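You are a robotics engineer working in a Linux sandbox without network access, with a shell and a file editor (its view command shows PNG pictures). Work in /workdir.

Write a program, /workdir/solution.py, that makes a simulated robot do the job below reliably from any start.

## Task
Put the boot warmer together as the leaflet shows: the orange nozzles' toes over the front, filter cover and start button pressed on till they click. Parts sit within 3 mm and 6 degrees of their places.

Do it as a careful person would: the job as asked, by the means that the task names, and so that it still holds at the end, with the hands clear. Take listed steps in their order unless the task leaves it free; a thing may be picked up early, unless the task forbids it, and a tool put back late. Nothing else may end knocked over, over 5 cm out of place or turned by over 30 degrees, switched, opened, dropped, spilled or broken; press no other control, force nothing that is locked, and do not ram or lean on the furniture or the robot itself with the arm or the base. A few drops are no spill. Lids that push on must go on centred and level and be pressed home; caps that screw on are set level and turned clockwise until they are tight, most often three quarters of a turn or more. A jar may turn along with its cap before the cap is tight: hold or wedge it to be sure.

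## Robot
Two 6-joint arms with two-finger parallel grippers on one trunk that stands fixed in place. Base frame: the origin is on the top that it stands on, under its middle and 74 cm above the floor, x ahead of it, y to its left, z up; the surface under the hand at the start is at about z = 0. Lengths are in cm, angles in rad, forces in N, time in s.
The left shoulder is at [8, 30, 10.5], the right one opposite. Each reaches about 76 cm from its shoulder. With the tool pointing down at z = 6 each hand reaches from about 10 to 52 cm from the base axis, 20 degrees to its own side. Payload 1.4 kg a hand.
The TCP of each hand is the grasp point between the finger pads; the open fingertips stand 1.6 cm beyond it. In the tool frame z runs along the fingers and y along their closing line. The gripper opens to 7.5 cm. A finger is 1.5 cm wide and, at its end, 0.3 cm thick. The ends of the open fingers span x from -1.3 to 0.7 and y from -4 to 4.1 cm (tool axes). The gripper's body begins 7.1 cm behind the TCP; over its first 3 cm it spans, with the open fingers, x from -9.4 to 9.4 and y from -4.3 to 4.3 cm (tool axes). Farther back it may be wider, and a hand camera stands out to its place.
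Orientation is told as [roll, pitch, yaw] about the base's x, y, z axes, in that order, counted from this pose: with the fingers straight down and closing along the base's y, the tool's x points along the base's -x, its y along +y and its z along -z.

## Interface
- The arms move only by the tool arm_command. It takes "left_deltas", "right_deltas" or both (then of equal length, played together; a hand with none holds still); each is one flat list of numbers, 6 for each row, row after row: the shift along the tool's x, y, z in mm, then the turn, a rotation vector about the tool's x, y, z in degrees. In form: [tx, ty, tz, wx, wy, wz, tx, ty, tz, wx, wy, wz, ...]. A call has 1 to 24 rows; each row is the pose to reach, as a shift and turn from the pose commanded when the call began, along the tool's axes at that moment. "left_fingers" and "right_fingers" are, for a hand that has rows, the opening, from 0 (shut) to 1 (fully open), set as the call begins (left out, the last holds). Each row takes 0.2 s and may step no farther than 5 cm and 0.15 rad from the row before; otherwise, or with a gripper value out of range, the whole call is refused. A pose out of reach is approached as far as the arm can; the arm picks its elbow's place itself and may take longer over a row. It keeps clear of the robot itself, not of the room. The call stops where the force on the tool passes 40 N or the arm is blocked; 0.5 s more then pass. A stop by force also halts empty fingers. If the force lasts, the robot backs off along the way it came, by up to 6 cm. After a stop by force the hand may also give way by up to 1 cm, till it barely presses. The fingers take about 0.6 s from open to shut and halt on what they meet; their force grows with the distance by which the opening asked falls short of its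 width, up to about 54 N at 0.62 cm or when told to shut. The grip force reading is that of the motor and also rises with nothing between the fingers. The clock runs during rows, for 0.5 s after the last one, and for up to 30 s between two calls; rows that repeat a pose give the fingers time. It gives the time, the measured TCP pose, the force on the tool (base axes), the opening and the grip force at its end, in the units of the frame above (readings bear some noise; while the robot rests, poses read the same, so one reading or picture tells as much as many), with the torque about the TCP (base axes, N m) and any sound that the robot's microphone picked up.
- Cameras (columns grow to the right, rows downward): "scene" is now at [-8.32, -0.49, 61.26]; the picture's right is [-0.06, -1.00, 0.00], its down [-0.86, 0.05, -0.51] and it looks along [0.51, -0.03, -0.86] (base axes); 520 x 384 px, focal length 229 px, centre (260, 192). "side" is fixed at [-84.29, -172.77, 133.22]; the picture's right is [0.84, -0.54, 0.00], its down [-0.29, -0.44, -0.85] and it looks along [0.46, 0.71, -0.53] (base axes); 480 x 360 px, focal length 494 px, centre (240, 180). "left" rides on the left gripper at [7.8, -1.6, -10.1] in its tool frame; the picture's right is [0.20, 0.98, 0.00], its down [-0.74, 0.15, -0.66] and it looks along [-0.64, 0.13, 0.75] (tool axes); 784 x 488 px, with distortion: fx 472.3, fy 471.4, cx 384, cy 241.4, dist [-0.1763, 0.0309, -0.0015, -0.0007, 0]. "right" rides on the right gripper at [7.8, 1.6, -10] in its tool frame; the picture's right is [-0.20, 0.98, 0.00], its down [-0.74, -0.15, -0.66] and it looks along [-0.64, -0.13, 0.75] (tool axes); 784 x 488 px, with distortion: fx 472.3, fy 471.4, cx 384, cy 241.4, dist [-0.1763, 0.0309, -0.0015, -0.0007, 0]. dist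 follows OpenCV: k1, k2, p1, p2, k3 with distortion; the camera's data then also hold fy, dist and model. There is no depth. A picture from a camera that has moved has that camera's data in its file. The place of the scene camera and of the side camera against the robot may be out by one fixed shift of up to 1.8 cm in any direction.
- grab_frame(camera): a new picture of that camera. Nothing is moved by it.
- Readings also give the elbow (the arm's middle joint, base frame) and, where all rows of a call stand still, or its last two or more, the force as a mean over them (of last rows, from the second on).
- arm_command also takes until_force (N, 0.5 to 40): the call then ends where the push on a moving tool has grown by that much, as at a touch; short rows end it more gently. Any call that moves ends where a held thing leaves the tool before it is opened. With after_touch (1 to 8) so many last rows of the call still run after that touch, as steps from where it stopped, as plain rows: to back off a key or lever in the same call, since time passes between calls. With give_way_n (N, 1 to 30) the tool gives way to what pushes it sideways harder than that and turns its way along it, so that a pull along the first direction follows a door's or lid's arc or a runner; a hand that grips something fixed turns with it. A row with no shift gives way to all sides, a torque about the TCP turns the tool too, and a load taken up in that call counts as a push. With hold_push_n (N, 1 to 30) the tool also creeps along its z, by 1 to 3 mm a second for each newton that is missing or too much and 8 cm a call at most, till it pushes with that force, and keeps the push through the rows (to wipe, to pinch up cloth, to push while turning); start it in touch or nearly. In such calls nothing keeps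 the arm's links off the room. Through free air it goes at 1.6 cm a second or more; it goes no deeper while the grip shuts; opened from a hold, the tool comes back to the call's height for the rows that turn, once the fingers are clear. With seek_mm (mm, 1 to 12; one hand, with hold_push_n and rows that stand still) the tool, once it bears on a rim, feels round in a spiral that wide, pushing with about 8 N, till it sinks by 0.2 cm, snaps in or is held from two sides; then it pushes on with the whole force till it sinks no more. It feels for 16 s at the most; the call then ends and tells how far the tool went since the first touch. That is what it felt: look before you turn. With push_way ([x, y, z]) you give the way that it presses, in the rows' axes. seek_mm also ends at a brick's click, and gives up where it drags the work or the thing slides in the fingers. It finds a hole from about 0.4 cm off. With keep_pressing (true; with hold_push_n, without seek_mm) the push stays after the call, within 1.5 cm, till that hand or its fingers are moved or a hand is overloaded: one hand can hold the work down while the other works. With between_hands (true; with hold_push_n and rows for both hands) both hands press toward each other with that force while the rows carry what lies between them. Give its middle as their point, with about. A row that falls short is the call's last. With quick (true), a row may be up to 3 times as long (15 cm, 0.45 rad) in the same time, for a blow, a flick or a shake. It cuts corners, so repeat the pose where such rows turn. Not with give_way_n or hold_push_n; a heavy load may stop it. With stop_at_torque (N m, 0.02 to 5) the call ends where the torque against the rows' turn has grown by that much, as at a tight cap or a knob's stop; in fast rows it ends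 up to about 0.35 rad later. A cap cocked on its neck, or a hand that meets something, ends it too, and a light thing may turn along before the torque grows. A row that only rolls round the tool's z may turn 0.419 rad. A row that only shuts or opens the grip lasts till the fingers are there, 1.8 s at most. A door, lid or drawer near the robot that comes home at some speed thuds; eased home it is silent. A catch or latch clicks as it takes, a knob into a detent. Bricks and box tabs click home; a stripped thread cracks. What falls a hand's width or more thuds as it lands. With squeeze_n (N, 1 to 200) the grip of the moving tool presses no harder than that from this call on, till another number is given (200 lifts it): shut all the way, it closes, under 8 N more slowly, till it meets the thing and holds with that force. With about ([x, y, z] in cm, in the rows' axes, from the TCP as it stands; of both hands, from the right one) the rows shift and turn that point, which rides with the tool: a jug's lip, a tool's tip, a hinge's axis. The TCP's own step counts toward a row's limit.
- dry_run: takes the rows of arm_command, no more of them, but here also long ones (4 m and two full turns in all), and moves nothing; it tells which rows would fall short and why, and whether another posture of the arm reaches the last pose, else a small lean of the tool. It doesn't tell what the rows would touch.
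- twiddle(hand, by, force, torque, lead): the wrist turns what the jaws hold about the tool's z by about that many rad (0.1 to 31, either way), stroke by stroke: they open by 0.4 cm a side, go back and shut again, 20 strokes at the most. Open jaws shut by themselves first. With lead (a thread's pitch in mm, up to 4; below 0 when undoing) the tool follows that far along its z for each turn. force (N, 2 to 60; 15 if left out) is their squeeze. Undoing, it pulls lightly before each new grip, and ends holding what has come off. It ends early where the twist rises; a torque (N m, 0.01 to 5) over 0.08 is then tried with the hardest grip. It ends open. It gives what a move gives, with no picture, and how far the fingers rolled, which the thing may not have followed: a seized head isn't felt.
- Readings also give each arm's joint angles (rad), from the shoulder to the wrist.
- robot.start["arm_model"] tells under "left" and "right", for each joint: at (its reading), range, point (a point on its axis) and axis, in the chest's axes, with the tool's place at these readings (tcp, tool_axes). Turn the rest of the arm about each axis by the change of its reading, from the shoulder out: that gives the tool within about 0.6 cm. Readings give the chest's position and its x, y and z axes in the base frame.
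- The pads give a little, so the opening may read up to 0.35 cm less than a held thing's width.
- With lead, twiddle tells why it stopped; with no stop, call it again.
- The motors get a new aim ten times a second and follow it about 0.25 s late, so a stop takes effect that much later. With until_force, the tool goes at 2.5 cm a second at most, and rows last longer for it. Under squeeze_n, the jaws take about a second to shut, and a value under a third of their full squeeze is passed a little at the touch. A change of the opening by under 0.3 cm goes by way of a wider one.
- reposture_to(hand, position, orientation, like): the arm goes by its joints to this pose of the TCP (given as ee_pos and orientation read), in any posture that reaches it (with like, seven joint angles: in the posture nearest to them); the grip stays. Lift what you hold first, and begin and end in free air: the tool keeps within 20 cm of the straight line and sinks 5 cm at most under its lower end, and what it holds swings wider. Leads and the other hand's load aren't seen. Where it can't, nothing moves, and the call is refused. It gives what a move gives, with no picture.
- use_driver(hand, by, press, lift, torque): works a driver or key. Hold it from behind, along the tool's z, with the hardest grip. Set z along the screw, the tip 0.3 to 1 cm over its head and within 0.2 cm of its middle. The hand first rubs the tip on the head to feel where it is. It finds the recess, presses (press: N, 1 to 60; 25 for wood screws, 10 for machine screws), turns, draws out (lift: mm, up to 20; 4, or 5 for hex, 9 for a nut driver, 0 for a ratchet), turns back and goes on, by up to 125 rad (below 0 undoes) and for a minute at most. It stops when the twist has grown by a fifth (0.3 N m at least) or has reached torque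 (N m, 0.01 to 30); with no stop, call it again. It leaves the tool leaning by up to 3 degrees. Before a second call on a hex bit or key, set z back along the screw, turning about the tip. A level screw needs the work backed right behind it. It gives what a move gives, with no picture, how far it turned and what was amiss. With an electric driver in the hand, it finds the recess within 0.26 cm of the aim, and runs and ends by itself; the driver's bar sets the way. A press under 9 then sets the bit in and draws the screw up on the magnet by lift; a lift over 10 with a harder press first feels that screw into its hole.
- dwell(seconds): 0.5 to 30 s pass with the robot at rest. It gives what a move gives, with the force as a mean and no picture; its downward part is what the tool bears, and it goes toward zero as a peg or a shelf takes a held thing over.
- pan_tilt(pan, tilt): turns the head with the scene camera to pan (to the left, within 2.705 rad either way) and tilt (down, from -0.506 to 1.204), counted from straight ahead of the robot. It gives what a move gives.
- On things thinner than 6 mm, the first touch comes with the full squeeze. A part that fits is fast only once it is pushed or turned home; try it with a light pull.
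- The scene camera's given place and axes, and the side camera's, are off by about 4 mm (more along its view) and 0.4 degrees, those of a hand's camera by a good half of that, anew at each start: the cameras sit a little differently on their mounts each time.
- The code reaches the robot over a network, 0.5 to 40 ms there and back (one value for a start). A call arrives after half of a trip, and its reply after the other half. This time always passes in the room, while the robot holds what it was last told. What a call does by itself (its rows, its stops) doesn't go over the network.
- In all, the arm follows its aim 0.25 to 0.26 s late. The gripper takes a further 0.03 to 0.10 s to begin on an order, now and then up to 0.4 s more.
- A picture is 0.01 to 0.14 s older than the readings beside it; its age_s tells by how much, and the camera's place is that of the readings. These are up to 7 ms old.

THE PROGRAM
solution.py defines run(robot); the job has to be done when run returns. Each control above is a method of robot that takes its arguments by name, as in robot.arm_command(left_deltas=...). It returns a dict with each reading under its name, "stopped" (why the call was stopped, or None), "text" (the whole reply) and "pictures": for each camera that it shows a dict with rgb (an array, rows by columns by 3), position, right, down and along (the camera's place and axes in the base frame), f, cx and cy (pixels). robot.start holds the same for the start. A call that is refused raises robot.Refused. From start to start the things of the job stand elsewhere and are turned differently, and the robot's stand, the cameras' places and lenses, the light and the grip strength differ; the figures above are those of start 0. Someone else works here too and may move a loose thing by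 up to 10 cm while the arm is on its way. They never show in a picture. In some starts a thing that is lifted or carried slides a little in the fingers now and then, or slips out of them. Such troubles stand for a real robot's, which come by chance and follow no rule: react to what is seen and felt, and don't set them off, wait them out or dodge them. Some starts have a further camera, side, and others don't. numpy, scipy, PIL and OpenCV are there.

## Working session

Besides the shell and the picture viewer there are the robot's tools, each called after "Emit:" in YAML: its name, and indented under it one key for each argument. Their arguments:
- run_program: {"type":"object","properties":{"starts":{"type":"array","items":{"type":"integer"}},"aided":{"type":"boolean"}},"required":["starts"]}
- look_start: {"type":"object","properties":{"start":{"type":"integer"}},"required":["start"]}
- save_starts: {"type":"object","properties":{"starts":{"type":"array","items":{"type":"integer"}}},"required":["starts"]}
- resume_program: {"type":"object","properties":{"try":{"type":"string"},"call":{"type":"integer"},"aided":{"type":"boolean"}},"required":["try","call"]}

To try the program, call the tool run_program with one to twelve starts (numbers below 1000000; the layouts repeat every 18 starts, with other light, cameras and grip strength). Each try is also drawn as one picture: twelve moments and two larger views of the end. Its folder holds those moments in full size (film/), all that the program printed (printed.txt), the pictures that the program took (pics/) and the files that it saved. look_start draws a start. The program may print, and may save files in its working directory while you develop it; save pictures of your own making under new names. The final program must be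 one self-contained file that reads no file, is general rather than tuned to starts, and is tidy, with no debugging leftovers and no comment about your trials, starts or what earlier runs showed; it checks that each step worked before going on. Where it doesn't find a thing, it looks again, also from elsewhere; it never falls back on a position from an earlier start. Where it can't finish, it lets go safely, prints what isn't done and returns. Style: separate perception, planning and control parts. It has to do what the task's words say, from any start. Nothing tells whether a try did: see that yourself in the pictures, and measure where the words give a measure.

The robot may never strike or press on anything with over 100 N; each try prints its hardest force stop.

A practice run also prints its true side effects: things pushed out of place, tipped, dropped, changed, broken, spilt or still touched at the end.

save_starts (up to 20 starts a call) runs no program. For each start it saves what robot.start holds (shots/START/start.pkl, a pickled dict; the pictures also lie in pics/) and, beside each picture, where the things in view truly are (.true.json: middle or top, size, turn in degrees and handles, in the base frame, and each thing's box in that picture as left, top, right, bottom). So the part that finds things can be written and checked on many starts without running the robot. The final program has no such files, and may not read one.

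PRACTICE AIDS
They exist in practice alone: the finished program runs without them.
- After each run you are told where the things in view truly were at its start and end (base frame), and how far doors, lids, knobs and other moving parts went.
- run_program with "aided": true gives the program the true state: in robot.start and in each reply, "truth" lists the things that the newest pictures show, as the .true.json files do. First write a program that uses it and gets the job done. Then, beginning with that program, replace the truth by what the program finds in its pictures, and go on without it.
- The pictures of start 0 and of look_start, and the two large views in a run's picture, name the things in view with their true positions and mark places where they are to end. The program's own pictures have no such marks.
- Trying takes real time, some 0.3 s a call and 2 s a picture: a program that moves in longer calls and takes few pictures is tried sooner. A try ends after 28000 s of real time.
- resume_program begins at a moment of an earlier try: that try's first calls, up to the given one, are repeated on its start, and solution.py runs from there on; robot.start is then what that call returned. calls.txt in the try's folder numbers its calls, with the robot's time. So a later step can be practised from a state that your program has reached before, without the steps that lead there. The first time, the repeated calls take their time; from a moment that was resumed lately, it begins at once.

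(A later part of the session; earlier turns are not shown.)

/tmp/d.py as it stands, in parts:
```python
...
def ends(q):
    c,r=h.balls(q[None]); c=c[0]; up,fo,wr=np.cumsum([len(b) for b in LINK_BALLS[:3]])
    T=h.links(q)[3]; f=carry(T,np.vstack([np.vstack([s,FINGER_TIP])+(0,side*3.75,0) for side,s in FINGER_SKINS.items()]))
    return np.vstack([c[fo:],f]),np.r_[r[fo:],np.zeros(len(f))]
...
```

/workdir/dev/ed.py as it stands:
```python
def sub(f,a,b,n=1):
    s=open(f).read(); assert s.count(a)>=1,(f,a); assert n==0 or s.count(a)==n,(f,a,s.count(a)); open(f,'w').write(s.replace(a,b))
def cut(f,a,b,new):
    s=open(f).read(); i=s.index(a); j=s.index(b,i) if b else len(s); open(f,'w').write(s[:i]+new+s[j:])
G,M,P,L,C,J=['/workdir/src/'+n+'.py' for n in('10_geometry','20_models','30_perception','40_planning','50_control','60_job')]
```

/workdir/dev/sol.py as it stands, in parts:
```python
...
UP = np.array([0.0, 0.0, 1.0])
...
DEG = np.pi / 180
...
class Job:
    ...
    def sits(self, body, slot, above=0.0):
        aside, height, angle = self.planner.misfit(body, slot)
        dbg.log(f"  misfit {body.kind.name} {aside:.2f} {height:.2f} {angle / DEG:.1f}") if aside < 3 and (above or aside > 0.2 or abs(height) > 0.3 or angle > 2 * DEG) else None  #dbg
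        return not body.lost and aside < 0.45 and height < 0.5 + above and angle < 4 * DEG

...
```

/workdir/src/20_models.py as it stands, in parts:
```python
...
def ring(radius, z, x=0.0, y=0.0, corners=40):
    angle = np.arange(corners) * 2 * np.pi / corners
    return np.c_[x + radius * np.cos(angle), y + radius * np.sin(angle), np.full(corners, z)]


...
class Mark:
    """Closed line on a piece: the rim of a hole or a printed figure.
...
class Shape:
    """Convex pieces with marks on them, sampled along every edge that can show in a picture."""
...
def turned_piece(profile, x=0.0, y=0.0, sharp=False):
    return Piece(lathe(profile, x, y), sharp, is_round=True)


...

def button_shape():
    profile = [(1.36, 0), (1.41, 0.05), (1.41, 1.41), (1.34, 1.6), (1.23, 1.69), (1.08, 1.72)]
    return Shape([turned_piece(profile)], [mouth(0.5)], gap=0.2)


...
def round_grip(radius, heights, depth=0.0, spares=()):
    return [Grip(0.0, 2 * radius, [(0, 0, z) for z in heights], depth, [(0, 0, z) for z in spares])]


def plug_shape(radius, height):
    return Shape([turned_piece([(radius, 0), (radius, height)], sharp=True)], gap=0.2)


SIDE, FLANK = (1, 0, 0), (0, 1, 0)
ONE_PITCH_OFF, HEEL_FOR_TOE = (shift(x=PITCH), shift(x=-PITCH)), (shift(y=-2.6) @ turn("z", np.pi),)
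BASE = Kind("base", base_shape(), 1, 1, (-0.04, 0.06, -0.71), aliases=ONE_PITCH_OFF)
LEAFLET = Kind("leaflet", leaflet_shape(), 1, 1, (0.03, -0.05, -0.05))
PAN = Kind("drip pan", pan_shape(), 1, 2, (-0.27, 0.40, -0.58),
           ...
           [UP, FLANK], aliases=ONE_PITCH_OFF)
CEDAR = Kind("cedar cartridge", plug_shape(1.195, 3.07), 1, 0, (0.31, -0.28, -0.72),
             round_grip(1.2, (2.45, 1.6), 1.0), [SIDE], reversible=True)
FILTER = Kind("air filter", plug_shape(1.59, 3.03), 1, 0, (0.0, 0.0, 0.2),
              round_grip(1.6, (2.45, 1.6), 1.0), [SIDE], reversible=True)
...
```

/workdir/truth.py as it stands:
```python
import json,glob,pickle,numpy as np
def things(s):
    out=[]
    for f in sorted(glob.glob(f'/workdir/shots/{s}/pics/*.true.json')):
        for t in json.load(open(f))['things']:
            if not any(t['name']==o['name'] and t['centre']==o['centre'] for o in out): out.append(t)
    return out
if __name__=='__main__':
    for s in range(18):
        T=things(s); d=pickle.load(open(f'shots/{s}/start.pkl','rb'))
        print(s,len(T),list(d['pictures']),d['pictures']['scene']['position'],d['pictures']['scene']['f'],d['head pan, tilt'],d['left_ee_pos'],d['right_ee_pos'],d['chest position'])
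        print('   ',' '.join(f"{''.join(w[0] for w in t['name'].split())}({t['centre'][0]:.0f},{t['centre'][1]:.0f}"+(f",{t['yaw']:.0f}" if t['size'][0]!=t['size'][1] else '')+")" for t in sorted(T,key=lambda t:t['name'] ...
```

```bash
cd /workdir && cat src/40_planning.py
```

```text
# ======================================================================================
# Planning
# ======================================================================================

STANDOFF, LIFT, HOVER = 6.5, 3.5, 2.5
STOP_COST = 3.0


@dataclass
class Grasp:
    """A grip with one anchor and one tilt of the hand."""
    tool: np.ndarray  # the tool's pose in the thing's frame
    width: float
    wide: float       # opening with which to reach round the thing
    cost: float
    spare: bool

    @property
    def loose(self):
        """Opening with which to let go of the thing."""
        return min(self.wide, self.width + 1.3)


def grasps_of(kind, room, step=10, fallen=False, spares=False):
    """The grasps, at tilts that many degrees apart, in which the thing stays clear of the gripper's body.

    What has fallen over may also be taken from its underside.
    """
    def cost(grip, anchor, tilt):
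        off_middle = norm(np.subtract(anchor, (grip.anchors or kind.grips[0].anchors)[0]) * (0.6, 0.6, 0.25))
        return off_middle + min(0.8 * ((tilt - 12) * DEG) ** 2, 2) + 0.5 * (2.2 - min(room, FULL_OPENING - grip.width))

    tilts = range(-180, 180, step) if fallen else range(-90, 91, step)
    grasps = [Grasp(shift(*anchor) @ hand_pose(grip.azimuth, tilt * DEG) @ shift(z=-grip.depth), grip.width,
                    min(FULL_OPENING, grip.width + room), cost(grip, anchor, tilt), anchor in grip.spares)
              for grip in kind.grips for anchor in grip.anchors + grip.spares * spares for tilt in tilts]
    balls = LINK_BALLS[3]
    return [grasp for grasp in grasps if (kind.shape.distance(carry(grasp.tool, balls[:, :3])) - balls[:, 3]).min() > 0.3]


@dataclass
class Transfer:
    """One move of a part, to its slot or, where it needs another grasp first, to a pose on the table."""
    hand: Hand
    body: Body
    grasp: Grasp
    facing: np.ndarray  # the equivalent of the body's pose to which the grasp applies
    goal: np.ndarray
    slot: Slot
    cost: float

    def pick_pose(self):
        return self.body.pose() @ self.facing @ self.grasp.tool


class Planner:
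    """Clearances, free paths, viewpoints and grasps, for the world as it is estimated."""

    LEAST_GAP, LEAST_SLACK = 0.15, 0.07
    GRASP_SETS = (2.2, 10), (1.1, 5)  # room round the part and step of the tilts: first the easy, then the narrow grasps
    JOINT_REACH = np.array([40.0, 40.0, 35.0, 22.0, 17.0, 10.0])

    def __init__(self, world):
        self.world = world
        self.random = np.random.default_rng(0)
        self.imagined = []  # obstacles that are not there yet
        self.floor = 0.0    # raised while things may stand about unseen

    def seat(self, slot):
        return self.world.base.pose() @ slot.seat

    def misfit(self, body, slot):
        """How far a body is from sitting in a slot: aside, above its seat, and turned or leaning."""
        seats = self.seat(slot) @ (slot.kind.turns() if slot.kind.symmetry else np.eye(4)[None])
        errors = inverse(seats) @ body.pose()
        angle = norm(to_twist(errors)[:, 3:]).min() if slot.kind.symmetry else lean_of(errors[0])
        return norm(errors[0, :2, 3]), errors[0, 2, 3], angle

    def gaps(self, centres, radii, obstacles, cap):
        """Least distance of each row of balls from the obstacles, given as (shape, pose)."""
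        least = np.full(len(centres), cap)
        middles = centres.mean(1)
        reaches = (norm(centres - middles[:, None]) + radii).max(1)
        for shape, placed in obstacles:
            back = inverse(placed)
            rows = np.nonzero(shape.box_distance(carry(back, middles)) - reaches < least)[0]
            if len(rows):
                local = carry(back, centres[rows])
                distance = shape.box_distance(local) - radii
                close = distance < least[rows, None]
                distance[close] = shape.distance(local[close]) - np.broadcast_to(radii, close.shape)[close]
                least[rows] = np.minimum(least[rows], distance.min(1))
        return least

    def clearance(self, hand, q, opening, load=None, ignore=(), cap=4.0):
        """Least distance of the arm and its load (shape, pose in the tool) from all else, for rows of joints."""
        bodies = [body for body in self.world.bodies if body.parent is not hand and body not in ignore]
        obstacles = [(body.shape, body.pose()) for body in bodies] + self.imagined
        tool = hand.links(q)[3]
        centres, radii = hand.balls(q)
        fingers = np.vstack([np.vstack([skin, FINGER_TIP]) + (0, side * opening / 2, 0) for side, skin in FINGER_SKINS.items()])
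        points = fingers if load is None else np.vstack([fingers, carry(load[1], load[0].skin)])
        points = carry(tool, points)
        upper, fore, wrist = np.cumsum([len(balls) for balls in LINK_BALLS[:3]])
        least = np.minimum((centres[..., 2] - radii)[:, upper:].min(1), points[..., 2].min(1)) - self.floor
        shoulder = len(SHOULDER_BALLS)  # it hardly strays, so a gap there counts threefold
        least = np.minimum.reduce([least, 3 * self.gaps(centres[:, :shoulder], radii[:shoulder], obstacles, cap / 3),
                                   self.gaps(centres[:, shoulder:fore], radii[shoulder:fore], obstacles, cap),
                                   self.gaps(centres[:, fore:], radii[fore:], obstacles, cap),
                                   self.gaps(points, 0.0, obstacles, cap)])
        for leaflet in self.world.all_of(LEAFLET):
            wall = leaflet.shape.high[0] - 2
            least = np.minimum(least, wall - carry(inverse(leaflet.pose()), centres)[..., 0].max(1) - 2)
        ends = np.concatenate([centres[:, wrist:], points[:, ::5]], 1)
        end_radii = np.r_[radii[wrist:], np.zeros(ends.shape[1] - len(radii[wrist:]))]
        own = norm(ends[:, :, None] - centres[:, None, :upper]) - np.maximum(end_radii, 1.0)[:, None] - radii[:upper]
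        other = self.world.other(hand)
        moving = np.vstack([np.column_stack(other.balls(other.q)), np.column_stack(other.fist(other.q))]) + (0, 0, 0, 1.2)
        foreign = np.vstack([POLE_BALLS, other.column(), moving])
        return np.minimum.reduce([least, own.min((1, 2)), self.ball_gap(ends, end_radii, self.feet()),
                                  self.ball_gap(centres, radii, foreign) - 1.0, self.ball_gap(ends, end_radii, foreign) - 0.3,
                                  self.ball_gap(*hand.fist(q), moving) - 1.0])

    def feet(self):
        return np.vstack([POLE_BALLS[:1]] + [hand.foot() for hand in self.world.hands])

    @staticmethod
    def ball_gap(centres, radii, balls):
        distance = cdist(centres.reshape(-1, 3), balls[:, :3]) - balls[:, 3]
        return (distance.min(1).reshape(centres.shape[:2]) - radii).min(1)

    def clearance_now(self, hand, q, cap=4.0):
        """Clearance with the present opening and load."""
        load = (hand.held.shape, hand.held.local) if hand.held else None
        return self.clearance(hand, q, hand.opening, load, cap=cap)

    def segment(self, start, end, step=1.2):
        count = int(np.ceil(norm((end - start) * self.JOINT_REACH) / step)) + 1
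        return np.linspace(start, end, max(count, 2))

    def path(self, hand, goal):
        """Corners of a free path in joint space, or None; near its ends it may be as tight as they are."""
        ends = np.array([hand.q, goal])
        room, slack = self.clearance_now(hand, ends), min(0.05, hand.kinematics.slack(ends).min() - 0.02)
        if room[1] < 0:
            return None

        def passes(q, margin):
            away = norm((q[:, None] - ends) * self.JOINT_REACH)
            needed = np.minimum(margin, (room - 0.15 - 0.1 * np.abs(room) + 0.08 * away).min(1))
            return (self.clearance_now(hand, q, margin + 0.1) >= needed) & (hand.kinematics.slack(q) > slack)

        for margin, tries in ((3.5, 120), (2.2, 300), (1.2, 900)):
            paths = []
            while len(paths) < 3 and (corners := self.connect(hand, ends, lambda q: passes(q, margin), tries)):
                paths.append(self.shorten(corners, lambda q: passes(q, margin)))
                if self.length(paths[-1]) < 1.4 * self.length(ends) + 15:
                    break
            if paths:
                return min(paths, key=self.length)
        return None

    def length(self, corners):
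        return norm(np.diff(corners, axis=0) * self.JOINT_REACH).sum()

    def connect(self, hand, ends, passes, tries):
        """Grows a random tree from either end until the two meet."""
        trees = [([end], [None]) for end in ends]

        def grow(tree, target):
            nodes, parents = tree
            nearest = int(np.argmin(norm((np.array(nodes) - target) * self.JOINT_REACH)))
            steps = self.segment(nodes[nearest], target)[1:]
            reached = 0
            for chunk in np.split(steps, [4, 20]):
                free = passes(chunk) if len(chunk) else np.ones(0, bool)
                reached += int(np.cumprod(free).sum())
                if not free.all():
                    break
            for index in sorted({reached // 2, reached} - {0}):
                nodes.append(steps[index - 1])
                parents.append(nearest)
            return reached == len(steps)

        def branch(tree):
            nodes, parents = tree
            chain = [len(nodes) - 1]
            while parents[chain[-1]] is not None:
                chain.append(parents[chain[-1]])
            return [nodes[index] for index in chain]

        for number in range(tries):
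            if grow(trees[number % 2], trees[1 - number % 2][0][-1]):
                return branch(trees[0])[::-1] + branch(trees[1])[1:]
            nodes = trees[number % 2][0]
            grow(trees[number % 2], self.sample(hand, nodes[self.random.integers(len(nodes))]))
        return None

    def sample(self, hand, near):
        """Random joint angles, mostly with the tool raised from where it is at the given ones."""
        kinematics = hand.kinematics
        rise = self.random.normal((0, 0, 7), (3, 3, 4))
        q = kinematics.joints(shift(*rise) @ kinematics.tool(near) @ from_twist(np.r_[0, 0, 0, self.random.normal(0, 0.12, 3)]))
        if self.random.random() < 0.4 or np.isnan(q).any():
            q = near + self.random.normal((0, -0.25, 0, -0.1, 0, 0), 0.35)
        low = np.maximum(kinematics.low + self.LEAST_SLACK, [-np.inf, -0.8, 0.6, -np.inf, -np.inf, -np.inf])
        return np.clip(q, low, kinematics.high - self.LEAST_SLACK)

    def shorten(self, corners, passes):
        corners = list(corners)
        for number in range(24):
            if len(corners) == 2:
                break
            legs = len(corners) - 1
            first, last = (0, legs - 1) if number == 0 else np.sort(self.random.choice(legs, 2, replace=False))
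            a, b = self.random.random(2) * (number % 2)
            start = corners[first] + a * (corners[first + 1] - corners[first])
            end = corners[last + 1] + b * (corners[last] - corners[last + 1])
            if passes(self.segment(start, end)).all():
                corners[first + 1:last + 1] = [start, end] if number % 2 else []
        return corners

    def posture_cost(self, hand, tools):
        """Joint readings for tool poses and their awkwardness, which is infinite out of reach."""
        q = hand.joints(tools)
        slack = np.minimum(hand.kinematics.slack(q), hand.kinematics.slack(q + hand.bend(q, hand.errors)) + 0.03)
        cost = 12 * np.maximum(0.25 - slack, 0) ** 2 + 0.5 * (q[..., 4] - np.pi / 2) ** 2 + 0.1 * q[..., 5] ** 2
        cost += 1.5 * np.maximum(1.1 - q[..., 2], 0) ** 2
        for barred in hand.barred:
            cost += 4 * np.exp(-(norm(q - barred) / 0.2) ** 2)
        return q, np.where((slack > self.LEAST_SLACK) & (q[..., 1] > -0.9), cost, np.inf)

    def views(self, hand, target, distance):
        """Ways for the hand's camera to see a point past the fingers: joints, cost, side, tilt and eye.

        It costs more to see it from another distance or toward the picture's edge; the arm is not to swing behind the robot.
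        """
        ahead = np.arctan2(*(target - hand.kinematics.origin)[1::-1])
        sides, tilts, ranges = box(np.arange(-90, 91, 15) * DEG, np.arange(-20, 61, 10) * DEG, (0.8, 1.0, 1.25, 1.6)).T
        ways = box((0, -0.28, 0.28, -0.55, 0.55), (-0.2, -0.38), [1])
        rays = distance * ranges[:, None] * unit(ways)[:, None]
        tools = shift(*target) @ hand_pose(ahead + sides, tilts) @ pose(position=-carry(hand.camera.local, rays))
        q, cost = self.posture_cost(hand, tools)
        cost += np.maximum(ranges, ranges ** -2) + 3 * norm(ways - ways[0])[:, None]
        cost[np.abs(q[..., 0]) > 1.6] = np.inf
        eyes = (tools @ hand.camera.local)[..., :3, 3]
        return q.reshape(-1, 6), cost.ravel(), np.tile(sides, len(ways)), np.tile(tilts, len(ways)), eyes.reshape(-1, 3)

    def in_sight(self, hand, eye, points, subject):
        """The share of the points that neither the other arm nor a thing, but for the subject, hides."""
        other = self.world.other(hand)
        balls = np.vstack([POLE_BALLS, other.column(), np.column_stack(other.balls(other.q))])
        rays = points - eye
        along = np.clip((balls[:, :3] - eye) @ rays.T / (rays * rays).sum(1), 0, 1)
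        shown = (norm(eye + along[..., None] * rays - balls[:, None, :3]) > balls[:, 3:]).all(0)
        for thing in other.fingers() + [body for body in self.world.bodies if body is not subject]:
            back = inverse(thing.pose())
            shown &= ~thing.shape.hides(carry(back, eye), carry(back, points))
        return shown.mean()

    def best_view(self, hand, q, cost, eyes, points, subject, margin):
        """The cheapest of the views that is free and shows the points, or None."""
        best, least = None, np.inf
        for index in np.argsort(cost)[:np.isfinite(cost).sum()]:
            if cost[index] >= least:
                break
            if self.clearance_now(hand, q[index, None], margin + 1)[0] > margin:
                shown = self.in_sight(hand, eyes[index], points, subject)
                if shown > 0.3 and cost[index] + 4 * (1 - shown) < least:
                    best, least = q[index], cost[index] + 4 * (1 - shown)
        return best

    def viewpoint(self, hand, target, distance, subject=None, side=0.0, tilt=25 * DEG, margin=4.0):
        """Joints at which the hand's camera sees a point; side and tilt are wishes."""
        q, cost, sides, tilts, eyes = self.views(hand, target, distance)
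        cost += (sides - side) ** 2 + (tilts - tilt) ** 2
        return self.best_view(hand, q, cost, eyes, target + ring(1.5, 0, corners=6), subject, margin)

    def cross_view(self, hand, body):
        """Joints at which the hand's camera sees a body from above, across the line of sight of the other hand's."""
        target = body.pose()[:3, 3]
        q, cost, _, _, eyes = self.views(hand, target, 26)
        sight = unit(target - self.world.other(hand).camera.pose()[:3, 3])
        rays = unit(target - eyes)
        cost = 0.4 * cost + 2 * (rays @ sight) ** 2 + 8 * (rays[:, 2] + 0.55) ** 2
        return self.best_view(hand, q, cost, eyes, carry(body.pose(), body.shape.skin), body, 3.0)

    @staticmethod
    def nudge(hand, body, retry):
        """How far to aim beside a slot at each retry: first along the line of sight, which is judged worst."""
        x, y = 0.15 * unit((body.middle() - hand.camera.pose()[:3, 3])[:2])
        return np.array([(0, 0), (x, y), (-x, -y), (-y, x), (y, -x)][retry % 5])

    def station_costs(self, hand, body, grasps, poses, rise, placing):
        """Cost of taking a body from each pose (or of leaving it there) with each grasp."""
        costs = np.full((len(grasps), len(poses)), np.inf)
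        for number, grasp in enumerate(grasps):
            tools = poses @ grasp.tool
            level = np.nonzero((np.abs(tools[:, 2, 1]) < (0.6 if body.kind.symmetry else 0.2)) & (tools[:, 2, 2] < 0.05))[0]
            empty = [tools[level] @ shift(z=-back) for back in (0, STANDOFF / 2, STANDOFF)]
            laden = [shift(z=height) @ tools[level] for height in (1.2, rise / 2 + 0.6, rise)]
            q, cost = self.posture_cost(hand, np.array(empty + laden))
            cost = cost.max(0, initial=0)
            usable = np.isfinite(cost)
            if not usable.any():
                continue
            opening = (grasp.loose if placing else grasp.wide) + 0.4
            gaps = self.clearance(hand, q[:, usable].reshape(-1, 6), opening, None, [body], 2.5).reshape(6, -1)
            if not placing:
                gaps[0] = np.minimum(gaps[0], self.clearance(hand, q[0, usable], grasp.width, None, [body], 0.5))
            tight = 2.5 * np.maximum(1.3 - gaps[1:].min(0), 0) ** 2 + 0.3 * (2.5 - gaps[2]) ** 2
            costs[number, level[usable]] = np.where(gaps.min(0) > self.LEAST_GAP, cost[usable] + tight, np.inf)
        return costs

    def slot_costs(self, body, grasps, slot):
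        """Poses in which a body fills a slot, and the costs by hand, grasp and pose."""
        poses, rise = self.seat(slot) @ shift(z=slot.drop) @ slot.kind.turns(), slot.depth + slot.hurdle + HOVER
        return poses, np.array([self.station_costs(hand, body, grasps, poses, rise, True) for hand in self.world.hands])

    def pick_costs(self, body, grasps, placed):
        poses = placed @ body.kind.equivalents()
        return np.array([self.station_costs(hand, body, grasps, poses, LIFT, False) for hand in self.world.hands])

    def hardest_slot(self, slots, bodies):
        """The slot that would be hardest to reach once the others are filled."""
        def cost(slot):
            self.imagined = [(other.kind.shape, self.seat(other)) for other in slots if other is not slot]
            grasps = grasps_of(slot.kind, 2.2, 15)
            costs = self.slot_costs(next(body for body in bodies if body.kind is slot.kind), grasps, slot)[1].min(2)
            self.imagined = []
            return np.minimum(costs.min(1), 20).sum()
        return max(slots, key=cost) if len(slots) > 1 else slots[0]

    def transfer(self, bodies, slot, aversion):
        """The best next move toward filling a slot with one of the bodies; None if there is none."""
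        options = []
        for room, step in self.GRASP_SETS:
            if min((option.cost for option in options), default=np.inf) > 2:
                options += self.direct_moves(bodies, grasps_of(slot.kind, room, step), slot, aversion)
        for room, step in self.GRASP_SETS:
            if min(option.cost for option in options) > 6:
                options += [self.detour(body, room, step, slot, aversion) for body in bodies]
        if min(option.cost for option in options) == np.inf:
            options += self.direct_moves(bodies, grasps_of(slot.kind, 1.1, 10, spares=True), slot, aversion)
        best = min(options, key=lambda option: option.cost)
        return best if np.isfinite(best.cost) else None

    def direct_moves(self, bodies, grasps, slot, aversion):
        goals, place = self.slot_costs(bodies[0], grasps, slot)
        return [self.best_move(body, grasps, place, goals, slot, aversion) for body in bodies]

    def make_room(self, body, aversion):
        """A move that takes the nearest loose part away from a body that is hemmed in, or None."""
        def gap(other):
            return self.gaps(carry(body.pose(), body.shape.skin)[None], 0.0, [(other.shape, other.pose())], 9.0)[0]
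        loose = [other for other in self.world.bodies if other.kind.grips and other.parent is None and other is not body]
        for other in sorted(loose, key=gap):
            if gap(other) < 7:
                move = self.detour(other, 1.4, 10, None, aversion)
                if np.isfinite(move.cost):
                    return move
        return None

    def best_move(self, body, grasps, onward, goals, slot, aversion):
        """The cheapest pick, given the onward costs by hand, grasp and goal."""
        pick = self.pick_costs(body, grasps, body.pose())
        extra = [[grasp.cost + aversion(hand, body, grasp) for grasp in grasps] for hand in self.world.hands]
        total = pick.min(2) + onward.min(2) + extra
        h, g = np.unravel_index(np.argmin(total), total.shape)
        return Transfer(self.world.hands[h], body, grasps[g], body.kind.equivalents()[np.argmin(pick[h, g])],
                        goals[np.argmin(onward[h, g])], slot, total[h, g])

    def elbow_room(self, body, points, cap):
        """Least distance of each row of points from the other things and from the robot's feet."""
        obstacles = [(other.shape, other.pose()) for other in self.world.bodies if other is not body]
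        return np.minimum(self.gaps(points, 0.0, obstacles, cap), self.ball_gap(points, 0.0, self.feet()) - 3)

    def free_spots(self, body):
        """Places on the table with room round them, a few within easy reach of either arm and of both."""
        spots = box(np.arange(12, 48, 1.5), np.arange(-42, 43, 1.5), [1.0])
        room = self.elbow_room(body, spots[:, None], 10.0)
        room = np.where(room > 4.0, room + self.random.normal(0, 0.3, len(room)), -np.inf)
        left, right = (np.abs(norm(spots - hand.kinematics.origin) - 32) for hand in self.world.hands)
        chosen = []
        for stretch in (np.maximum(left, right), left, right) * 2:
            best = np.argmax(room - 0.3 * stretch)
            if np.isfinite(room[best]):
                chosen.append(spots[best] * [1, 1, 0])
                room[norm(spots - chosen[-1]) < 9] = -np.inf
        return chosen

    def stops(self, body, rests):
        """Poses in which a body can be set down in these ways."""
        kind, stops = body.kind, []
        for spot, rest in itertools.product(self.free_spots(body), rests):
            yaws = np.arange(0, 360, 360 if kind.symmetry == 0 and abs(rest[2, 2]) > 0.99 else 30) * DEG
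            stops.extend(shift(*spot) @ turn("z", yaws) @ rest)
        return [stop for stop in stops if self.elbow_room(body, carry(stop, kind.shape.skin)[None], 3.0)[0] > 1.5]

    def detour(self, body, room, step, slot, aversion):
        """The first move of the cheapest way to the slot (if any) that sets the body down for a new grasp."""
        kind, fallen = body.kind, lean_of(body.pose()) > 1.0
        grasps = grasps_of(kind, room, step, fallen, spares=body.parent is not None or room < 2)
        own = np.array([grasp.cost for grasp in grasps])
        stops = self.stops(body, kind.rests() if fallen else kind.rests()[:1])
        if not stops:
            return Transfer(None, body, None, None, None, None, np.inf)
        goals = (np.array(stops)[:, None] @ kind.turns()).reshape(-1, 4, 4)
        costs = np.array([self.station_costs(hand, body, grasps, goals, LIFT, False) for hand in self.world.hands])
        at_stop = costs.reshape(2, len(grasps), len(stops), -1).min(3)
        direct = self.slot_costs(body, grasps, slot)[1].min(2) if slot else np.zeros((2, len(grasps)))
        to_go = direct = np.where([grasp.spare for grasp in grasps], np.inf, direct)
        for _ in range(2):
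            from_stop = STOP_COST + (at_stop + (to_go + own)[..., None]).min((0, 1))
            to_go = np.minimum(direct, (at_stop + from_stop).min(2))
        return self.best_move(body, grasps, costs + np.repeat(from_stop, len(kind.turns())), goals, None, aversion)

    def onward(self, transfer, slots):
        """The best goal for a held part as it now sits in the fingers: one of the slots, else the table."""
        hand, body = transfer.hand, transfer.body
        grasp = replace(transfer.grasp, tool=inverse(body.local))
        options = [(slot, self.seat(slot) @ body.kind.turns()) for slot in slots if slot.kind is body.kind]
        if stops := self.stops(body, body.kind.rests()):
            options.append((None, (np.array(stops)[:, None] @ body.kind.turns()).reshape(-1, 4, 4)))
        moves = []
        for slot, goals in options:
            rise = slot.depth + slot.hurdle + HOVER if slot else LIFT
            costs = self.station_costs(hand, body, [grasp], shift(z=0.7) @ goals, rise, True)[0]
            costs += 0 if slot else 6 + 4 * lean_of(goals)
            moves.append(replace(transfer, grasp=grasp, goal=goals[np.argmin(costs)], slot=slot, cost=costs.min()))
        best = min(moves, key=lambda move: move.cost, default=None)
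        return best if best and np.isfinite(best.cost) else None

    def press_pose(self, body, aversion):
        """The hand, and its pose in a part's frame, that presses the middle of its top with shut fingers."""
        azimuths, tilts, _ = box(np.arange(0, 360, 15) * DEG, np.arange(10, 61, 10) * DEG, [0]).T
        tools = shift(z=body.shape.high[2]) @ hand_pose(azimuths, tilts) @ shift(*-FINGER_TIP[1])
        options = []
        for hand in self.world.hands:
            q, cost = self.posture_cost(hand, np.array([shift(z=height) @ body.pose() @ tools for height in (0, LIFT)]))
            for index in np.nonzero(np.isfinite(cost.max(0)))[0]:
                gap = self.clearance(hand, q[:, index], 0.0, None, [body], 2.0).min()
                reach = norm(hand.kinematics.tool(q[0, index])[:2, 3] - hand.kinematics.origin[:2])
                total = cost[:, index].max() + tilts[index] ** 2 + (2 - gap) ** 2 + reach / 50 + aversion(hand, body, None)
                options += [(total, hand, tools[index])] if gap > self.LEAST_GAP else []
        return min(options, key=lambda option: option[0])[1:] if options else None

    def way_out(self, hand):
        """A pose that the tool reaches on a straight line out of a tight spot, or None."""
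        here, best, most = hand.pose(), None, -np.inf
        for up, back in ((4, 0), (0, 5), (3, 3), (2, 0)):
            end = shift(z=up) @ here @ shift(z=-back)
            q = hand.joints(between(here, end, np.linspace(0.15, 1, 6)))
            if hand.kinematics.slack(q).min() > 0 and (room := self.clearance_now(hand, q, 1.5).sum()) > most:
                best, most = end, room
        return best
```

```bash
cd /workdir/dev && cat t_det.py; python3 - <<'EOF'
from ed import *
sub(M,'''def plug_shape(radius, height):
    return Shape([turned_piece([(radius, 0), (radius, height)], sharp=True)], gap=0.2)
''','')
sub(M,'''def button_shape():''','''def plug_shape(radius, height):
    """A cylinder with bevelled ends."""
    profile = [(radius - 0.1, 0), (radius, 0.1), (radius, height - 0.1), (radius - 0.1, height)]
    rims = [Mark(ring(radius - 0.03, height - 0.05), UP, shade=0), Mark(ring(radius - 0.03, 0.05)[::-1], -UP, shade=0)]
    return Shape([turned_piece(profile)], rims, gap=0.2)


def button_shape():''')
sub(M,'plug_shape(1.195, 3.07)','plug_shape(1.2, 3.185)')
sub(M,'plug_shape(1.59, 3.03)','plug_shape(1.6, 3.15)')
sub(M,'''for z in spares])]



SIDE''','''for z in spares])]


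SIDE''') if '''for z in spares])]



SIDE''' in open(M).read() else None
sub(J,'''        return not body.lost and aside < 0.45 and height < 0.5 + above and angle < 4 * DEG''',
'''        play = 3 * DEG if above and not slot.kind.symmetry else 0.0
        return not body.lost and aside < 0.45 and height < 0.5 + above and angle < 4 * DEG + play''')
EOF
grep -n -A6 "def round_grip" ../src/20_models.py
```

```text
import sol,pickle,cv2,numpy as np,time,sys,dbg
from sol import *
sys.path.insert(0,'..')
from truth import things
NAME={'boot warmer base':BASE,'drip pan':PAN,'long grey tube':GREY,'short black tube':BLACK,'orange boot nozzle':ORANGE,'teal glove nozzle':TEAL,'air filter':FILTER,'cedar cartridge':CEDAR,'filter cover':COVER,'start button':BUTTON}
def truth_poses(T):
    out=[]
    for t in T:
        if t['name'] not in NAME: continue
        k=NAME[t['name']];P=shift(t['centre'][0],t['centre'][1],0)@turn('z',t['yaw']*DEG)
        if k is ORANGE: P=P@shift(y=1.3)
        out.append((k,P))
    return out
if __name__=='__main__':
    ALL=[]
    for s in map(int,sys.argv[1:]):
        d=pickle.load(open(f'../shots/{s}/start.pkl','rb')); W=World(d); t=time.time(); dbg.CAND.clear()
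        S=W.sight(W.scene_camera,d['pictures']['scene']); dbg.TRACK.clear(); W.see_robot(S); W.discover(S)
        T=truth_poses(things(s)); out=[' '.join(dbg.TRACK),str(np.round(W.base.pose()[:2,3]-T[0][1][:2,3],1))]
        for b in W.bodies:
            if b.kind is LEAFLET: out.append(f'L{np.round(b.pose()[:2,3])}'); continue
            e=[(norm(P[:2,3]-b.pose()[:2,3]),np.degrees(yaw_of(inverse(P)@b.pose()))) for k,P in T if k is b.kind]
            e,a=min(e) if e else (99,0)
            if b.kind.symmetry: a=(a+180/b.kind.symmetry)%(360/b.kind.symmetry)-180/b.kind.symmetry
            else: a=0
            if e>2 or abs(a)>8: out.append(f'BAD {b.kind.name} {np.round(b.pose()[:2,3])} {e:.1f} {a:.0f}')
        print(s,f'{time.time()-t:.1f}s',len(W.bodies),out,'missing',''.join(k.name[:3]+' ' for k in W.missing()))
        for n,P,su,sh,c,m in dbg.CAND:
            ok=any(k.name==n and norm(Q[:2,3]-P[:2,3])<2.4 and (k.symmetry==0 or np.cos(k.symmetry*yaw_of(inverse(Q)@P))>.9) for k,Q in T)
            ALL.append((s,n,ok,su,sh,c,m,P[:2,3]))
    pickle.dump(ALL,open('cand.pkl','wb'))
311:def round_grip(radius, heights, depth=0.0, spares=()):
312-    return [Grip(0.0, 2 * radius, [(0, 0, z) for z in heights], depth, [(0, 0, z) for z in spares])]
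313-
314-
315-
316-
317-SIDE, FLANK = (1, 0, 0), (0, 1, 0)
```

```bash
cd /workdir && cat src/30_perception.py | head -480
```

```text
# ======================================================================================
# Perception
# ======================================================================================

def spreads(shifts, degrees):
    """Covariance of a twist from the standard deviations of its shifts and turns."""
    return np.diag(np.r_[np.broadcast_to(shifts, 3), np.broadcast_to(degrees, 3) * DEG] ** 2)


def reframe(covariance, frame):
    """Covariance of a twist in a frame, as that of the same twist in the frame's parent."""
    return adjoint(frame) @ covariance @ adjoint(frame).T


class Picture:
    """A camera's picture with its lens; points are given in the camera's frame."""

    GAMMA = 1.4  # blur is even in this power of the pixel values, so edges lie where they seem to

    def __init__(self, data):
        self.rgb = data["rgb"].astype(np.float32)
        self.size = np.array(self.rgb.shape[1::-1])
        self.focal = np.array([data["f"], data.get("fy", data["f"])])
        self.centre = np.array([data["cx"], data["cy"]])
        self.lens = np.array(data.get("dist", np.zeros(5)))
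        axes = np.array([data["right"], data["down"], data["along"]]).T
        self.stated_pose = pose(Rotation.from_matrix(axes).as_matrix(), data["position"])
        self.smooth = cv2.GaussianBlur((self.rgb / 255) ** self.GAMMA, (0, 0), 0.7)
        self.edge_maps = {}

    def project(self, points):
        """Pixels of points; those behind or far beside the camera fall outside the picture."""
        depth = np.maximum(points[..., 2], 1e-3)
        x, y = points[..., 0] / depth, points[..., 1] / depth
        if self.lens.any():
            k1, k2, p1, p2, k3 = self.lens
            r = np.minimum(x * x + y * y, 2.0)
            gain = 1 + r * (k1 + r * (k2 + r * k3))
            x, y = x * gain + 2 * p1 * x * y + p2 * (r + 2 * x * x), y * gain + 2 * p2 * x * y + p1 * (r + 2 * y * y)
        return np.stack([x, y], -1) * self.focal + self.centre

    def trace(self, points, steps):
        """Pixels of edge samples, the edges' normals there and the samples' lengths in pixels."""
        pixels = self.project(points)
        along = (self.project(points + 0.05 * steps) - pixels) / 0.05
        return pixels, unit(along)[..., ::-1] * [-1, 1], norm(along)

    def contains(self, pixels, border=3):
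        return ((pixels > border) & (pixels < self.size - 1 - border)).all(-1)

    def cells(self, pixels):
        """Row and column indices of pixels, kept within the picture."""
        whole = np.clip(pixels + 0.5, 0, self.size - 1).astype(int)
        return whole[..., 1], whole[..., 0]

    def edge_map(self, blur):
        """How clearly an edge runs through each pixel, for eight directions of its normal."""
        if not self.edge_maps:
            image = cv2.GaussianBlur(np.log(self.rgb + 40), (0, 0), 1.1)
            dx, dy = cv2.Sobel(image, -1, 1, 0, scale=1 / 8), cv2.Sobel(image, -1, 0, 1, scale=1 / 8)
            channel = np.argmax(dx * dx + dy * dy, 2)[..., None]
            dx, dy = np.take_along_axis(dx, channel, 2), np.take_along_axis(dy, channel, 2)
            power = dx * dx + dy * dy + 1e-12
            angles = np.arange(8, dtype=np.float32) * np.pi / 8
            aligned = (dx * np.cos(angles) + dy * np.sin(angles)) ** 2 / power
            aligned = aligned * aligned * aligned
            sharp = aligned * aligned * power / (power + 0.02 ** 2)
            self.edge_maps[0] = sharp - 0.7 * sharp.mean(2, keepdims=True)
        if blur not in self.edge_maps:
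            self.edge_maps[blur] = cv2.GaussianBlur(self.edge_maps[0], (0, 0), blur) * max(blur, 1.5)
        return self.edge_maps[blur]

    def edginess(self, pixels, normals, blur):
        direction = np.round(np.arctan2(normals[..., 1], normals[..., 0]) * 8 / np.pi).astype(int) % 8
        return self.edge_map(blur)[(*self.cells(pixels), direction)] * self.contains(pixels, 0)

    def nearest_edges(self, pixels, normals, shades, sigma):
        """Offset along each normal to the likeliest edge, and that edge's contrast."""
        reach = np.ceil(2.5 * sigma + 1)
        offsets = np.arange(-reach - 1.5, reach + 1.6, 0.5)
        lines = pixels[:, None] + normals[:, None] * offsets[:, None]
        profile = 0
        for aside in (-1.5, 0, 1.5):
            grid = (lines + aside * normals[:, None, ::-1] * [1, -1]).astype(np.float32)
            profile = profile + cv2.remap(self.smooth, grid, None, cv2.INTER_LINEAR, borderMode=cv2.BORDER_REPLICATE) / 3
        change = profile[:, 2:] - profile[:, :-2]
        slope = norm(change)
        before, here, after = slope[:, :-2], slope[:, 1:-1], slope[:, 2:]
        peak = (here > before) & (here >= after) & (change[:, 1:-1].sum(2) * shades[:, None] >= 0)
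        places = offsets[2:-2] + 0.25 * (before - after) / np.minimum(before - 2 * here + after, -1e-9) * peak
        logs = np.log(profile ** (1 / self.GAMMA) * 255 + 40)
        contrast = norm(logs[:, 3:-1] - logs[:, 1:-3]) / np.sqrt(3) * peak
        best = np.arange(len(pixels)), np.argmax(edge_weight(places, contrast, sigma), 1)
        return places[best], contrast[best]


def edge_weight(offset, contrast, sigma):
    clear = contrast ** 2 / (contrast ** 2 + 0.02 ** 2) * np.sqrt(np.minimum(contrast / 0.12, 1))
    return clear * np.exp(-0.5 * (offset / sigma) ** 2)


class Filter:
    """Error-state Kalman filter; each owner of a block of the state applies its own corrections."""

    def __init__(self):
        self.covariance = np.zeros((0, 0))
        self.owners = []

    def __len__(self):
        return len(self.covariance)

    def enrol(self, owner, size):
        block = slice(len(self), len(self) + size)
        self.covariance = np.pad(self.covariance, (0, size))
        self.owners.append((owner, block))
        return block

    def stir(self, block, noise, keep=1.0):
        """Keeps that share of a block's error and adds fresh noise to it."""
        self.covariance[block] *= keep
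        self.covariance[:, block] *= keep
        self.covariance[block, block] += noise

    def sensitivity(self, thing, observer):
        """How the thing's pose as the observer has it (a twist in its own frame) follows the state."""
        return adjoint(inverse(thing.pose())) @ (thing.jacobian() - observer.jacobian())

    def uncertainty(self, thing, observer):
        sensitivity = self.sensitivity(thing, observer)
        return sensitivity @ self.covariance @ sensitivity.T

    def fuse(self, thing, observer, match, floor):
        """Takes in a match of the thing in the observer's picture, trusting it no more than the floor."""
        soften = np.linalg.inv(np.eye(6) + match.information @ floor)
        information, pull = soften @ match.information, soften @ match.pull
        applied = np.zeros(len(self))
        for _ in range(3):
            sensitivity = self.sensitivity(thing, observer)
            gap = to_twist(inverse(thing.pose()) @ observer.pose() @ match.pose) + sensitivity @ applied
            link = self.covariance @ sensitivity.T
            gain = link @ np.linalg.inv(np.eye(6) + information @ sensitivity @ link)
            step = gain @ (information @ gap + pull) - applied
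            for owner, block in self.owners:
                owner.correct(step[block])
            applied += step
        self.covariance -= gain @ information @ link.T
        self.covariance = (self.covariance + self.covariance.T) / 2


class Hand:
    """Where an arm truly is: its readings, corrected by its estimated errors."""

    OFFSET, SAG, STAND, PLAY = (slice(6 * i, 6 * i + 6) for i in range(4))
    PLAY_NOISE = np.diag(np.array([0.13, 0.13, 0.16, 0.22, 0.28, 0.22]) * DEG) ** 2

    def __init__(self, name, start, estimator):
        self.name, self.estimator = name, estimator
        self.kinematics = Kinematics(start["arm_model"][name], np.array(start["chest position"]))
        self.errors = np.zeros(24)
        self.errors[self.SAG] = np.array([0, 0.07, 0.15, 0.45, 1.0, 0]) * DEG
        self.block = estimator.enrol(self, 24)
        self.read_pose = self.pose_in(start)
        self.q = self.kinematics.joints(self.read_pose)
        self.opening, self.held = FULL_OPENING, None
        self.barred = []  # joint readings that the robot would not take
        estimator.stir(self.block, self.first_covariance())
        self.camera = HandCamera(self, inverse(self.read_pose) @ Picture(start["pictures"][name]).stated_pose)

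    def first_covariance(self):
        """The joints may be far out, but together they leave the fingertips near their readings."""
        sigmas = np.r_[np.full(6, 3.0 * DEG), np.array([0, 0.05, 0.1, 0.3, 0.8, 0]) * DEG,
                       np.full(3, 1.5), np.full(3, 0.7 * DEG), np.sqrt(np.diag(self.PLAY_NOISE))]
        covariance = np.diag(sigmas ** 2)
        x, y, _ = self.kinematics.origin
        for azimuth, distance in itertools.product((-0.8, 0.0, 0.8), (25, 42)):
            spot = shift(x + distance * np.cos(azimuth), y + distance * np.sin(azimuth), 8)
            rates = self.rates(self.kinematics.joints(spot @ hand_pose(azimuth, 0.3)))
            rates = (adjoint(inverse(spot)) @ rates)[:3]
            link = covariance @ rates.T
            covariance -= link @ np.linalg.solve(rates @ link + 2.5 ** 2 * np.eye(3), link.T)
        return covariance

    def doubt(self):
        """Opens the estimate of its errors to revision."""
        self.estimator.stir(self.block, 0.15 * self.first_covariance())

    def pose_in(self, reading):
        rotation = Rotation.from_euler("xyz", reading[self.name + "_orientation"]).as_matrix()
        return pose(rotation @ FINGERS_DOWN, reading[self.name + "_ee_pos"])

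    def update(self, read_pose):
        """Takes a new reading; the farther the arm has moved, the more its play has changed."""
        q = max((self.kinematics.joints(read_pose, way) for way in (1, -1)), key=self.kinematics.slack)
        travel = np.abs(q - self.q).max()
        if travel > 0.003:
            keep = 0.85 * np.exp(-travel / 0.4)
            self.errors[self.PLAY] *= keep
            self.estimator.stir(slice(self.block.stop - 6, self.block.stop), (1 - keep ** 2) * self.PLAY_NOISE, keep)
        self.read_pose, self.q = read_pose, q

    def bend(self, q, errors):
        return errors[..., self.OFFSET] + errors[..., self.PLAY] + errors[..., self.SAG] * self.kinematics.gravity_torque(q)

    def stand(self, errors):
        return shift(*self.kinematics.origin) @ from_twist(errors[..., self.STAND]) @ shift(*-self.kinematics.origin)

    def links(self, q, errors=None):
        """True frames of the links at these joint readings; the error of the stand spares the upper arm."""
        errors = self.errors if errors is None else errors
        upper, *others = self.kinematics.links(q + self.bend(q, errors))
        return [upper] + [self.stand(errors) @ link for link in others]

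    def joints(self, tool):
        """Joint readings at which the tool truly has these poses."""
        true = self.kinematics.joints(inverse(self.stand(self.errors)) @ tool)
        return true - self.bend(true - self.bend(true, self.errors), self.errors)

    def pose(self):
        return self.links(self.q)[3]

    def rates(self, q):
        changed = self.links(q, self.errors + 1e-5 * np.eye(24))[3]
        return to_twist(changed @ inverse(self.links(q)[3])).T / 1e-5

    def jacobian(self):
        jacobian = np.zeros((6, len(self.estimator)))
        jacobian[:, self.block] = self.rates(self.q)
        return jacobian

    def correct(self, step):
        self.errors += step

    def balls(self, q):
        """Centres of the balls that cover the arm and its camera, and their radii."""
        links = self.links(q)
        centres = [carry(link, balls[:, :3]) for link, balls in zip(links, LINK_BALLS)]
        centres.append(carry(links[3], self.camera.local[None, :3, 3]))
        return np.concatenate(centres, -2), np.r_[np.vstack(LINK_BALLS)[:, 3], CAMERA_RADIUS]

    def fist(self, q):
        """Centre and radius of a ball that covers the fingers."""
        return carry(self.links(q)[3], np.array([[-1.5, 0, -3.0]])), np.array([5.5])

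    def column(self):
        """Balls that cover the arm's fixed column."""
        x, y, _ = self.kinematics.origin
        return balls_along((x, y, 1.5), (x, y, 7), 4.0)

    def foot(self):
        """Balls that cover the room which the robot keeps free round the column and its plate."""
        x, y, _ = self.kinematics.origin
        return np.vstack([self.column(), balls_along((x, y - 8, 3), (x, y + 8, 3), 4.0)])

    def fingers(self):
        return [Finger(self, side) for side in FINGERS]


class Frame:
    """Something with an uncertain pose in its parent (in the room, if it has none)."""

    def __init__(self, estimator):
        self.estimator, self.block = estimator, estimator.enrol(self, 6)
        self.parent, self.local = None, np.eye(4)

    def attach(self, parent, local, covariance):
        self.parent, self.local = parent, local
        self.estimator.stir(self.block, covariance, keep=0.0)

    def loosen(self, covariance):
        self.estimator.stir(self.block, covariance)

    def pose(self):
        return self.local if self.parent is None else self.parent.pose() @ self.local

    def jacobian(self):
        jacobian = np.zeros((6, len(self.estimator))) if self.parent is None else self.parent.jacobian()
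        jacobian[:, self.block] += adjoint(self.pose())
        return jacobian

    def correct(self, step):
        self.local = self.local @ from_twist(step)


class HandCamera(Frame):
    def __init__(self, hand, mount):
        super().__init__(hand.estimator)
        self.name, self.mount = hand.name, mount
        self.attach(hand, mount, spreads(0.2, 0.25))

    def take(self, picture):
        self.parent.update(picture.stated_pose @ inverse(self.mount))


class SceneCamera(Frame):
    """The head's camera: off by a fixed shift in the room and by a twist on its mount."""

    def __init__(self, estimator):
        super().__init__(estimator)
        self.name, self.stated = "scene", np.eye(4)
        self.attach(Frame(estimator), np.eye(4), spreads((0.35, 0.35, 0.6), 0.4))
        self.parent.loosen(spreads(0.8, 0.0))

    def take(self, picture):
        self.local = picture.stated_pose @ inverse(self.stated) @ self.local
        self.stated = picture.stated_pose


class Finger:
    """A finger, which may hide things."""

    def __init__(self, hand, side):
        self.hand, self.shape, self.local = hand, FINGERS[side], shift(y=side * hand.opening / 2)

    def pose(self):
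        return self.hand.pose() @ self.local


class Jaws:
    """A hand's fingers in the view of its camera, which tell how that camera sits."""

    def __init__(self, hand):
        self.shape, self.pose, self.jacobian = jaws_shape(hand.opening), hand.pose, hand.jacobian


class Plate(Frame):
    """The plate under an arm: a landmark that ties what the cameras see to the robot's own frame."""

    def __init__(self, hand):
        super().__init__(hand.estimator)
        self.shape = PLATE
        self.attach(None, shift(*hand.kinematics.origin[:2]), spreads(0.1, 0.3))


class Body(Frame):
    """A thing on the table, in a hand or in its place on the base."""

    def __init__(self, kind, estimator):
        super().__init__(estimator)
        self.kind, self.shape = kind, kind.shape
        self.lost = self.doubted = self.seated = self.latched = False

    @property
    def located(self):
        """Whether neither it nor the base that carries it is lost."""
        return not self.lost and not (isinstance(self.parent, Body) and self.parent.lost)

    def set_down(self, placed, distance, degrees):
        """Puts it on the table, uncertain by that much along the table."""
        self.attach(None, placed, spreads(0.02, 0.15))
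        self.loosen(self.sliding(distance, degrees))
        self.lost = self.seated = self.latched = False

    def pin(self, base, seat):
        """Takes it to sit on a seat in the base's frame, where it has little play but to turn."""
        yaw = yaw_of(inverse(base.pose() @ seat) @ self.pose())
        keyed = self.kind.symmetry == 2
        self.attach(base, seat @ turn("z", np.pi * np.round(yaw / np.pi) if keyed else yaw),
                    spreads((0.05, 0.05, 0.06), (0.2, 0.2, 0.4 if keyed else 4)))
        self.lost, self.seated = False, True

    def sliding(self, distance, degrees):
        """Covariance of a slide along the table."""
        return reframe(spreads((distance, distance, 0), (0, 0, degrees)), pose(self.pose()[:3, :3].T))

    def slack(self):
        """Covariance of how it may move unseen: in the fingers, on the base or along the table."""
        if isinstance(self.parent, Hand):
            return reframe(spreads((0.5, 0.05, 0.5), (0.5, 6, 0.5)), inverse(self.local))
        if self.parent is not None or lean_of(self.pose()) > 0.1:
            return reframe(spreads(0.5, 5), shift(*self.shape.middle))
        return self.sliding(1.0, min(8, 50 / self.shape.radius))

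    def middle(self):
        return carry(self.pose(), self.shape.middle)


@dataclass
class Match:
    """A shape fitted to a picture's edges."""
    pose: np.ndarray         # in the camera's frame
    information: np.ndarray  # what the edges tell of a twist of that pose
    pull: np.ndarray         # the information times the twist that the edges alone ask for
    support: float           # share of the outline in view that lies on edges
    shown: float             # share of the outline that is in view


@dataclass
class Find:
    """Something in a picture that may be a missing thing."""
    kind: Kind
    merit: float
    pose: np.ndarray   # in the room
    match: Match
    base: Body = None  # given if it lies on that rather than on the table

    def middle(self):
        return carry(self.pose, self.kind.shape.middle)


class Sight:
    """A picture together with what may hide things in it."""

    def __init__(self, picture, camera, world):
        self.picture, self.camera, self.world = picture, camera, world
        self.random = np.random.default_rng(0)
        self.robot_depth = self.draw_robot()
        self.colours = None

    def draw_robot(self):
        """Depth image of the robot, but for the gripper that carries this camera."""
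        balls = [POLE_BALLS]
        for hand in self.world.hands:
            balls.append(hand.column())
            if hand.camera is not self.camera:
                balls.append(np.column_stack(hand.balls(hand.q)))
        balls = np.vstack(balls)
        centres = carry(inverse(self.camera.pose()), balls[:, :3])
        depth = np.full(self.picture.size[::-1], np.inf, np.float32)
        for centre, radius in sorted(zip(centres, balls[:, 3] + 0.5), key=lambda ball: -ball[0][2]):
            if centre[2] > 1.2 * radius:
                corners = self.picture.project(rounded(centre[None], radius))
                cv2.fillConvexPoly(depth, cv2.convexHull(np.clip(corners, -4000, 4000).astype(np.int32)), centre[2])
        return depth

    def screens(self, thing):
        """Shapes that may hide the thing, each with the camera's pose in its frame and a margin."""
        eye = self.camera.pose()
        screens = [(body.shape, inverse(body.pose()) @ eye, -0.1) for body in self.world.bodies
                   if body is not thing and body.located and (thing is None or body.parent is not thing)]
        for hand in self.world.hands:
            own = hand.camera is self.camera
            margin = 0.2 if thing is not None and thing is hand.held else 0.3 if own else 0.6
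            if not (own and isinstance(thing, Jaws)):
                screens += [(finger.shape, inverse(finger.pose()) @ eye, margin) for finger in hand.fingers()]
        return screens

    def in_view(self, points, screens):
        pixels = self.picture.project(points)
        shown = self.picture.contains(pixels) & (points[:, 2] < self.robot_depth[self.picture.cells(pixels)])
        way = unit(points.mean(0))
        cone = np.arccos(np.clip(unit(points) @ way, -1, 1)).max()
        for shape, eye, margin in screens:
            centre = carry(inverse(eye), shape.middle)
            width = np.arcsin((shape.radius + 1) / norm(centre)) if shape.radius + 1 < norm(centre) else np.pi
            if shown.any() and np.arccos(np.clip(unit(centre) @ way, -1, 1)) < cone + width:
                shown[shown] = ~shape.hides(eye[:3, 3], carry(eye, points[shown]), margin)
        return shown

    def shows(self, points):
        """Which points of the room are in view."""
        return self.in_view(carry(inverse(self.camera.pose()), points), self.screens(None))

    def outline(self, shape, placed, screens):
        """Indices of a shape's edge samples that are in view, and their share of its whole outline."""
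        eye = inverse(placed)[:3, 3]
        samples = shape.outline(eye, finest=2.6 * norm(eye - shape.middle) / self.picture.focal[0])
        if len(samples) == 0:
            return samples, 0.0
        if shape is BASE.shape:
            screens = screens + [(body.shape, inverse(placed @ body.local), -0.1) for body in self.world.on_base()]
        shown = self.in_view(carry(placed, shape.points[samples]), screens)
        return samples[shown], shown.mean()

    def trace(self, shape, placed, samples):
        return self.picture.trace(carry(placed, shape.points[samples]), shape.steps[samples] @ placed[:3, :3].T)

    def pixel_rates(self, shape, placed, samples, normals):
        """How far the samples move along their normals with a twist of the shape."""
        points = shape.points[samples]
        moved = self.picture.project(carry(placed, points + 1e-3 * np.eye(4, 3)[:, None]))
        rates = ((moved[:3] - moved[3]) * normals).sum(-1).T / 1e-3
        return np.c_[rates, np.cross(points, rates)]

    def explore(self, shape, placed, samples, covariance, blur):
        """Cross-entropy search for the twist that lays the outline on edges."""
        _, normals, lengths = self.trace(shape, placed, samples)
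        chosen = self.random.choice(len(samples), min(len(samples), 220), replace=False, p=lengths / lengths.sum())
        points, normals = shape.points[samples[chosen]], normals[chosen]
```

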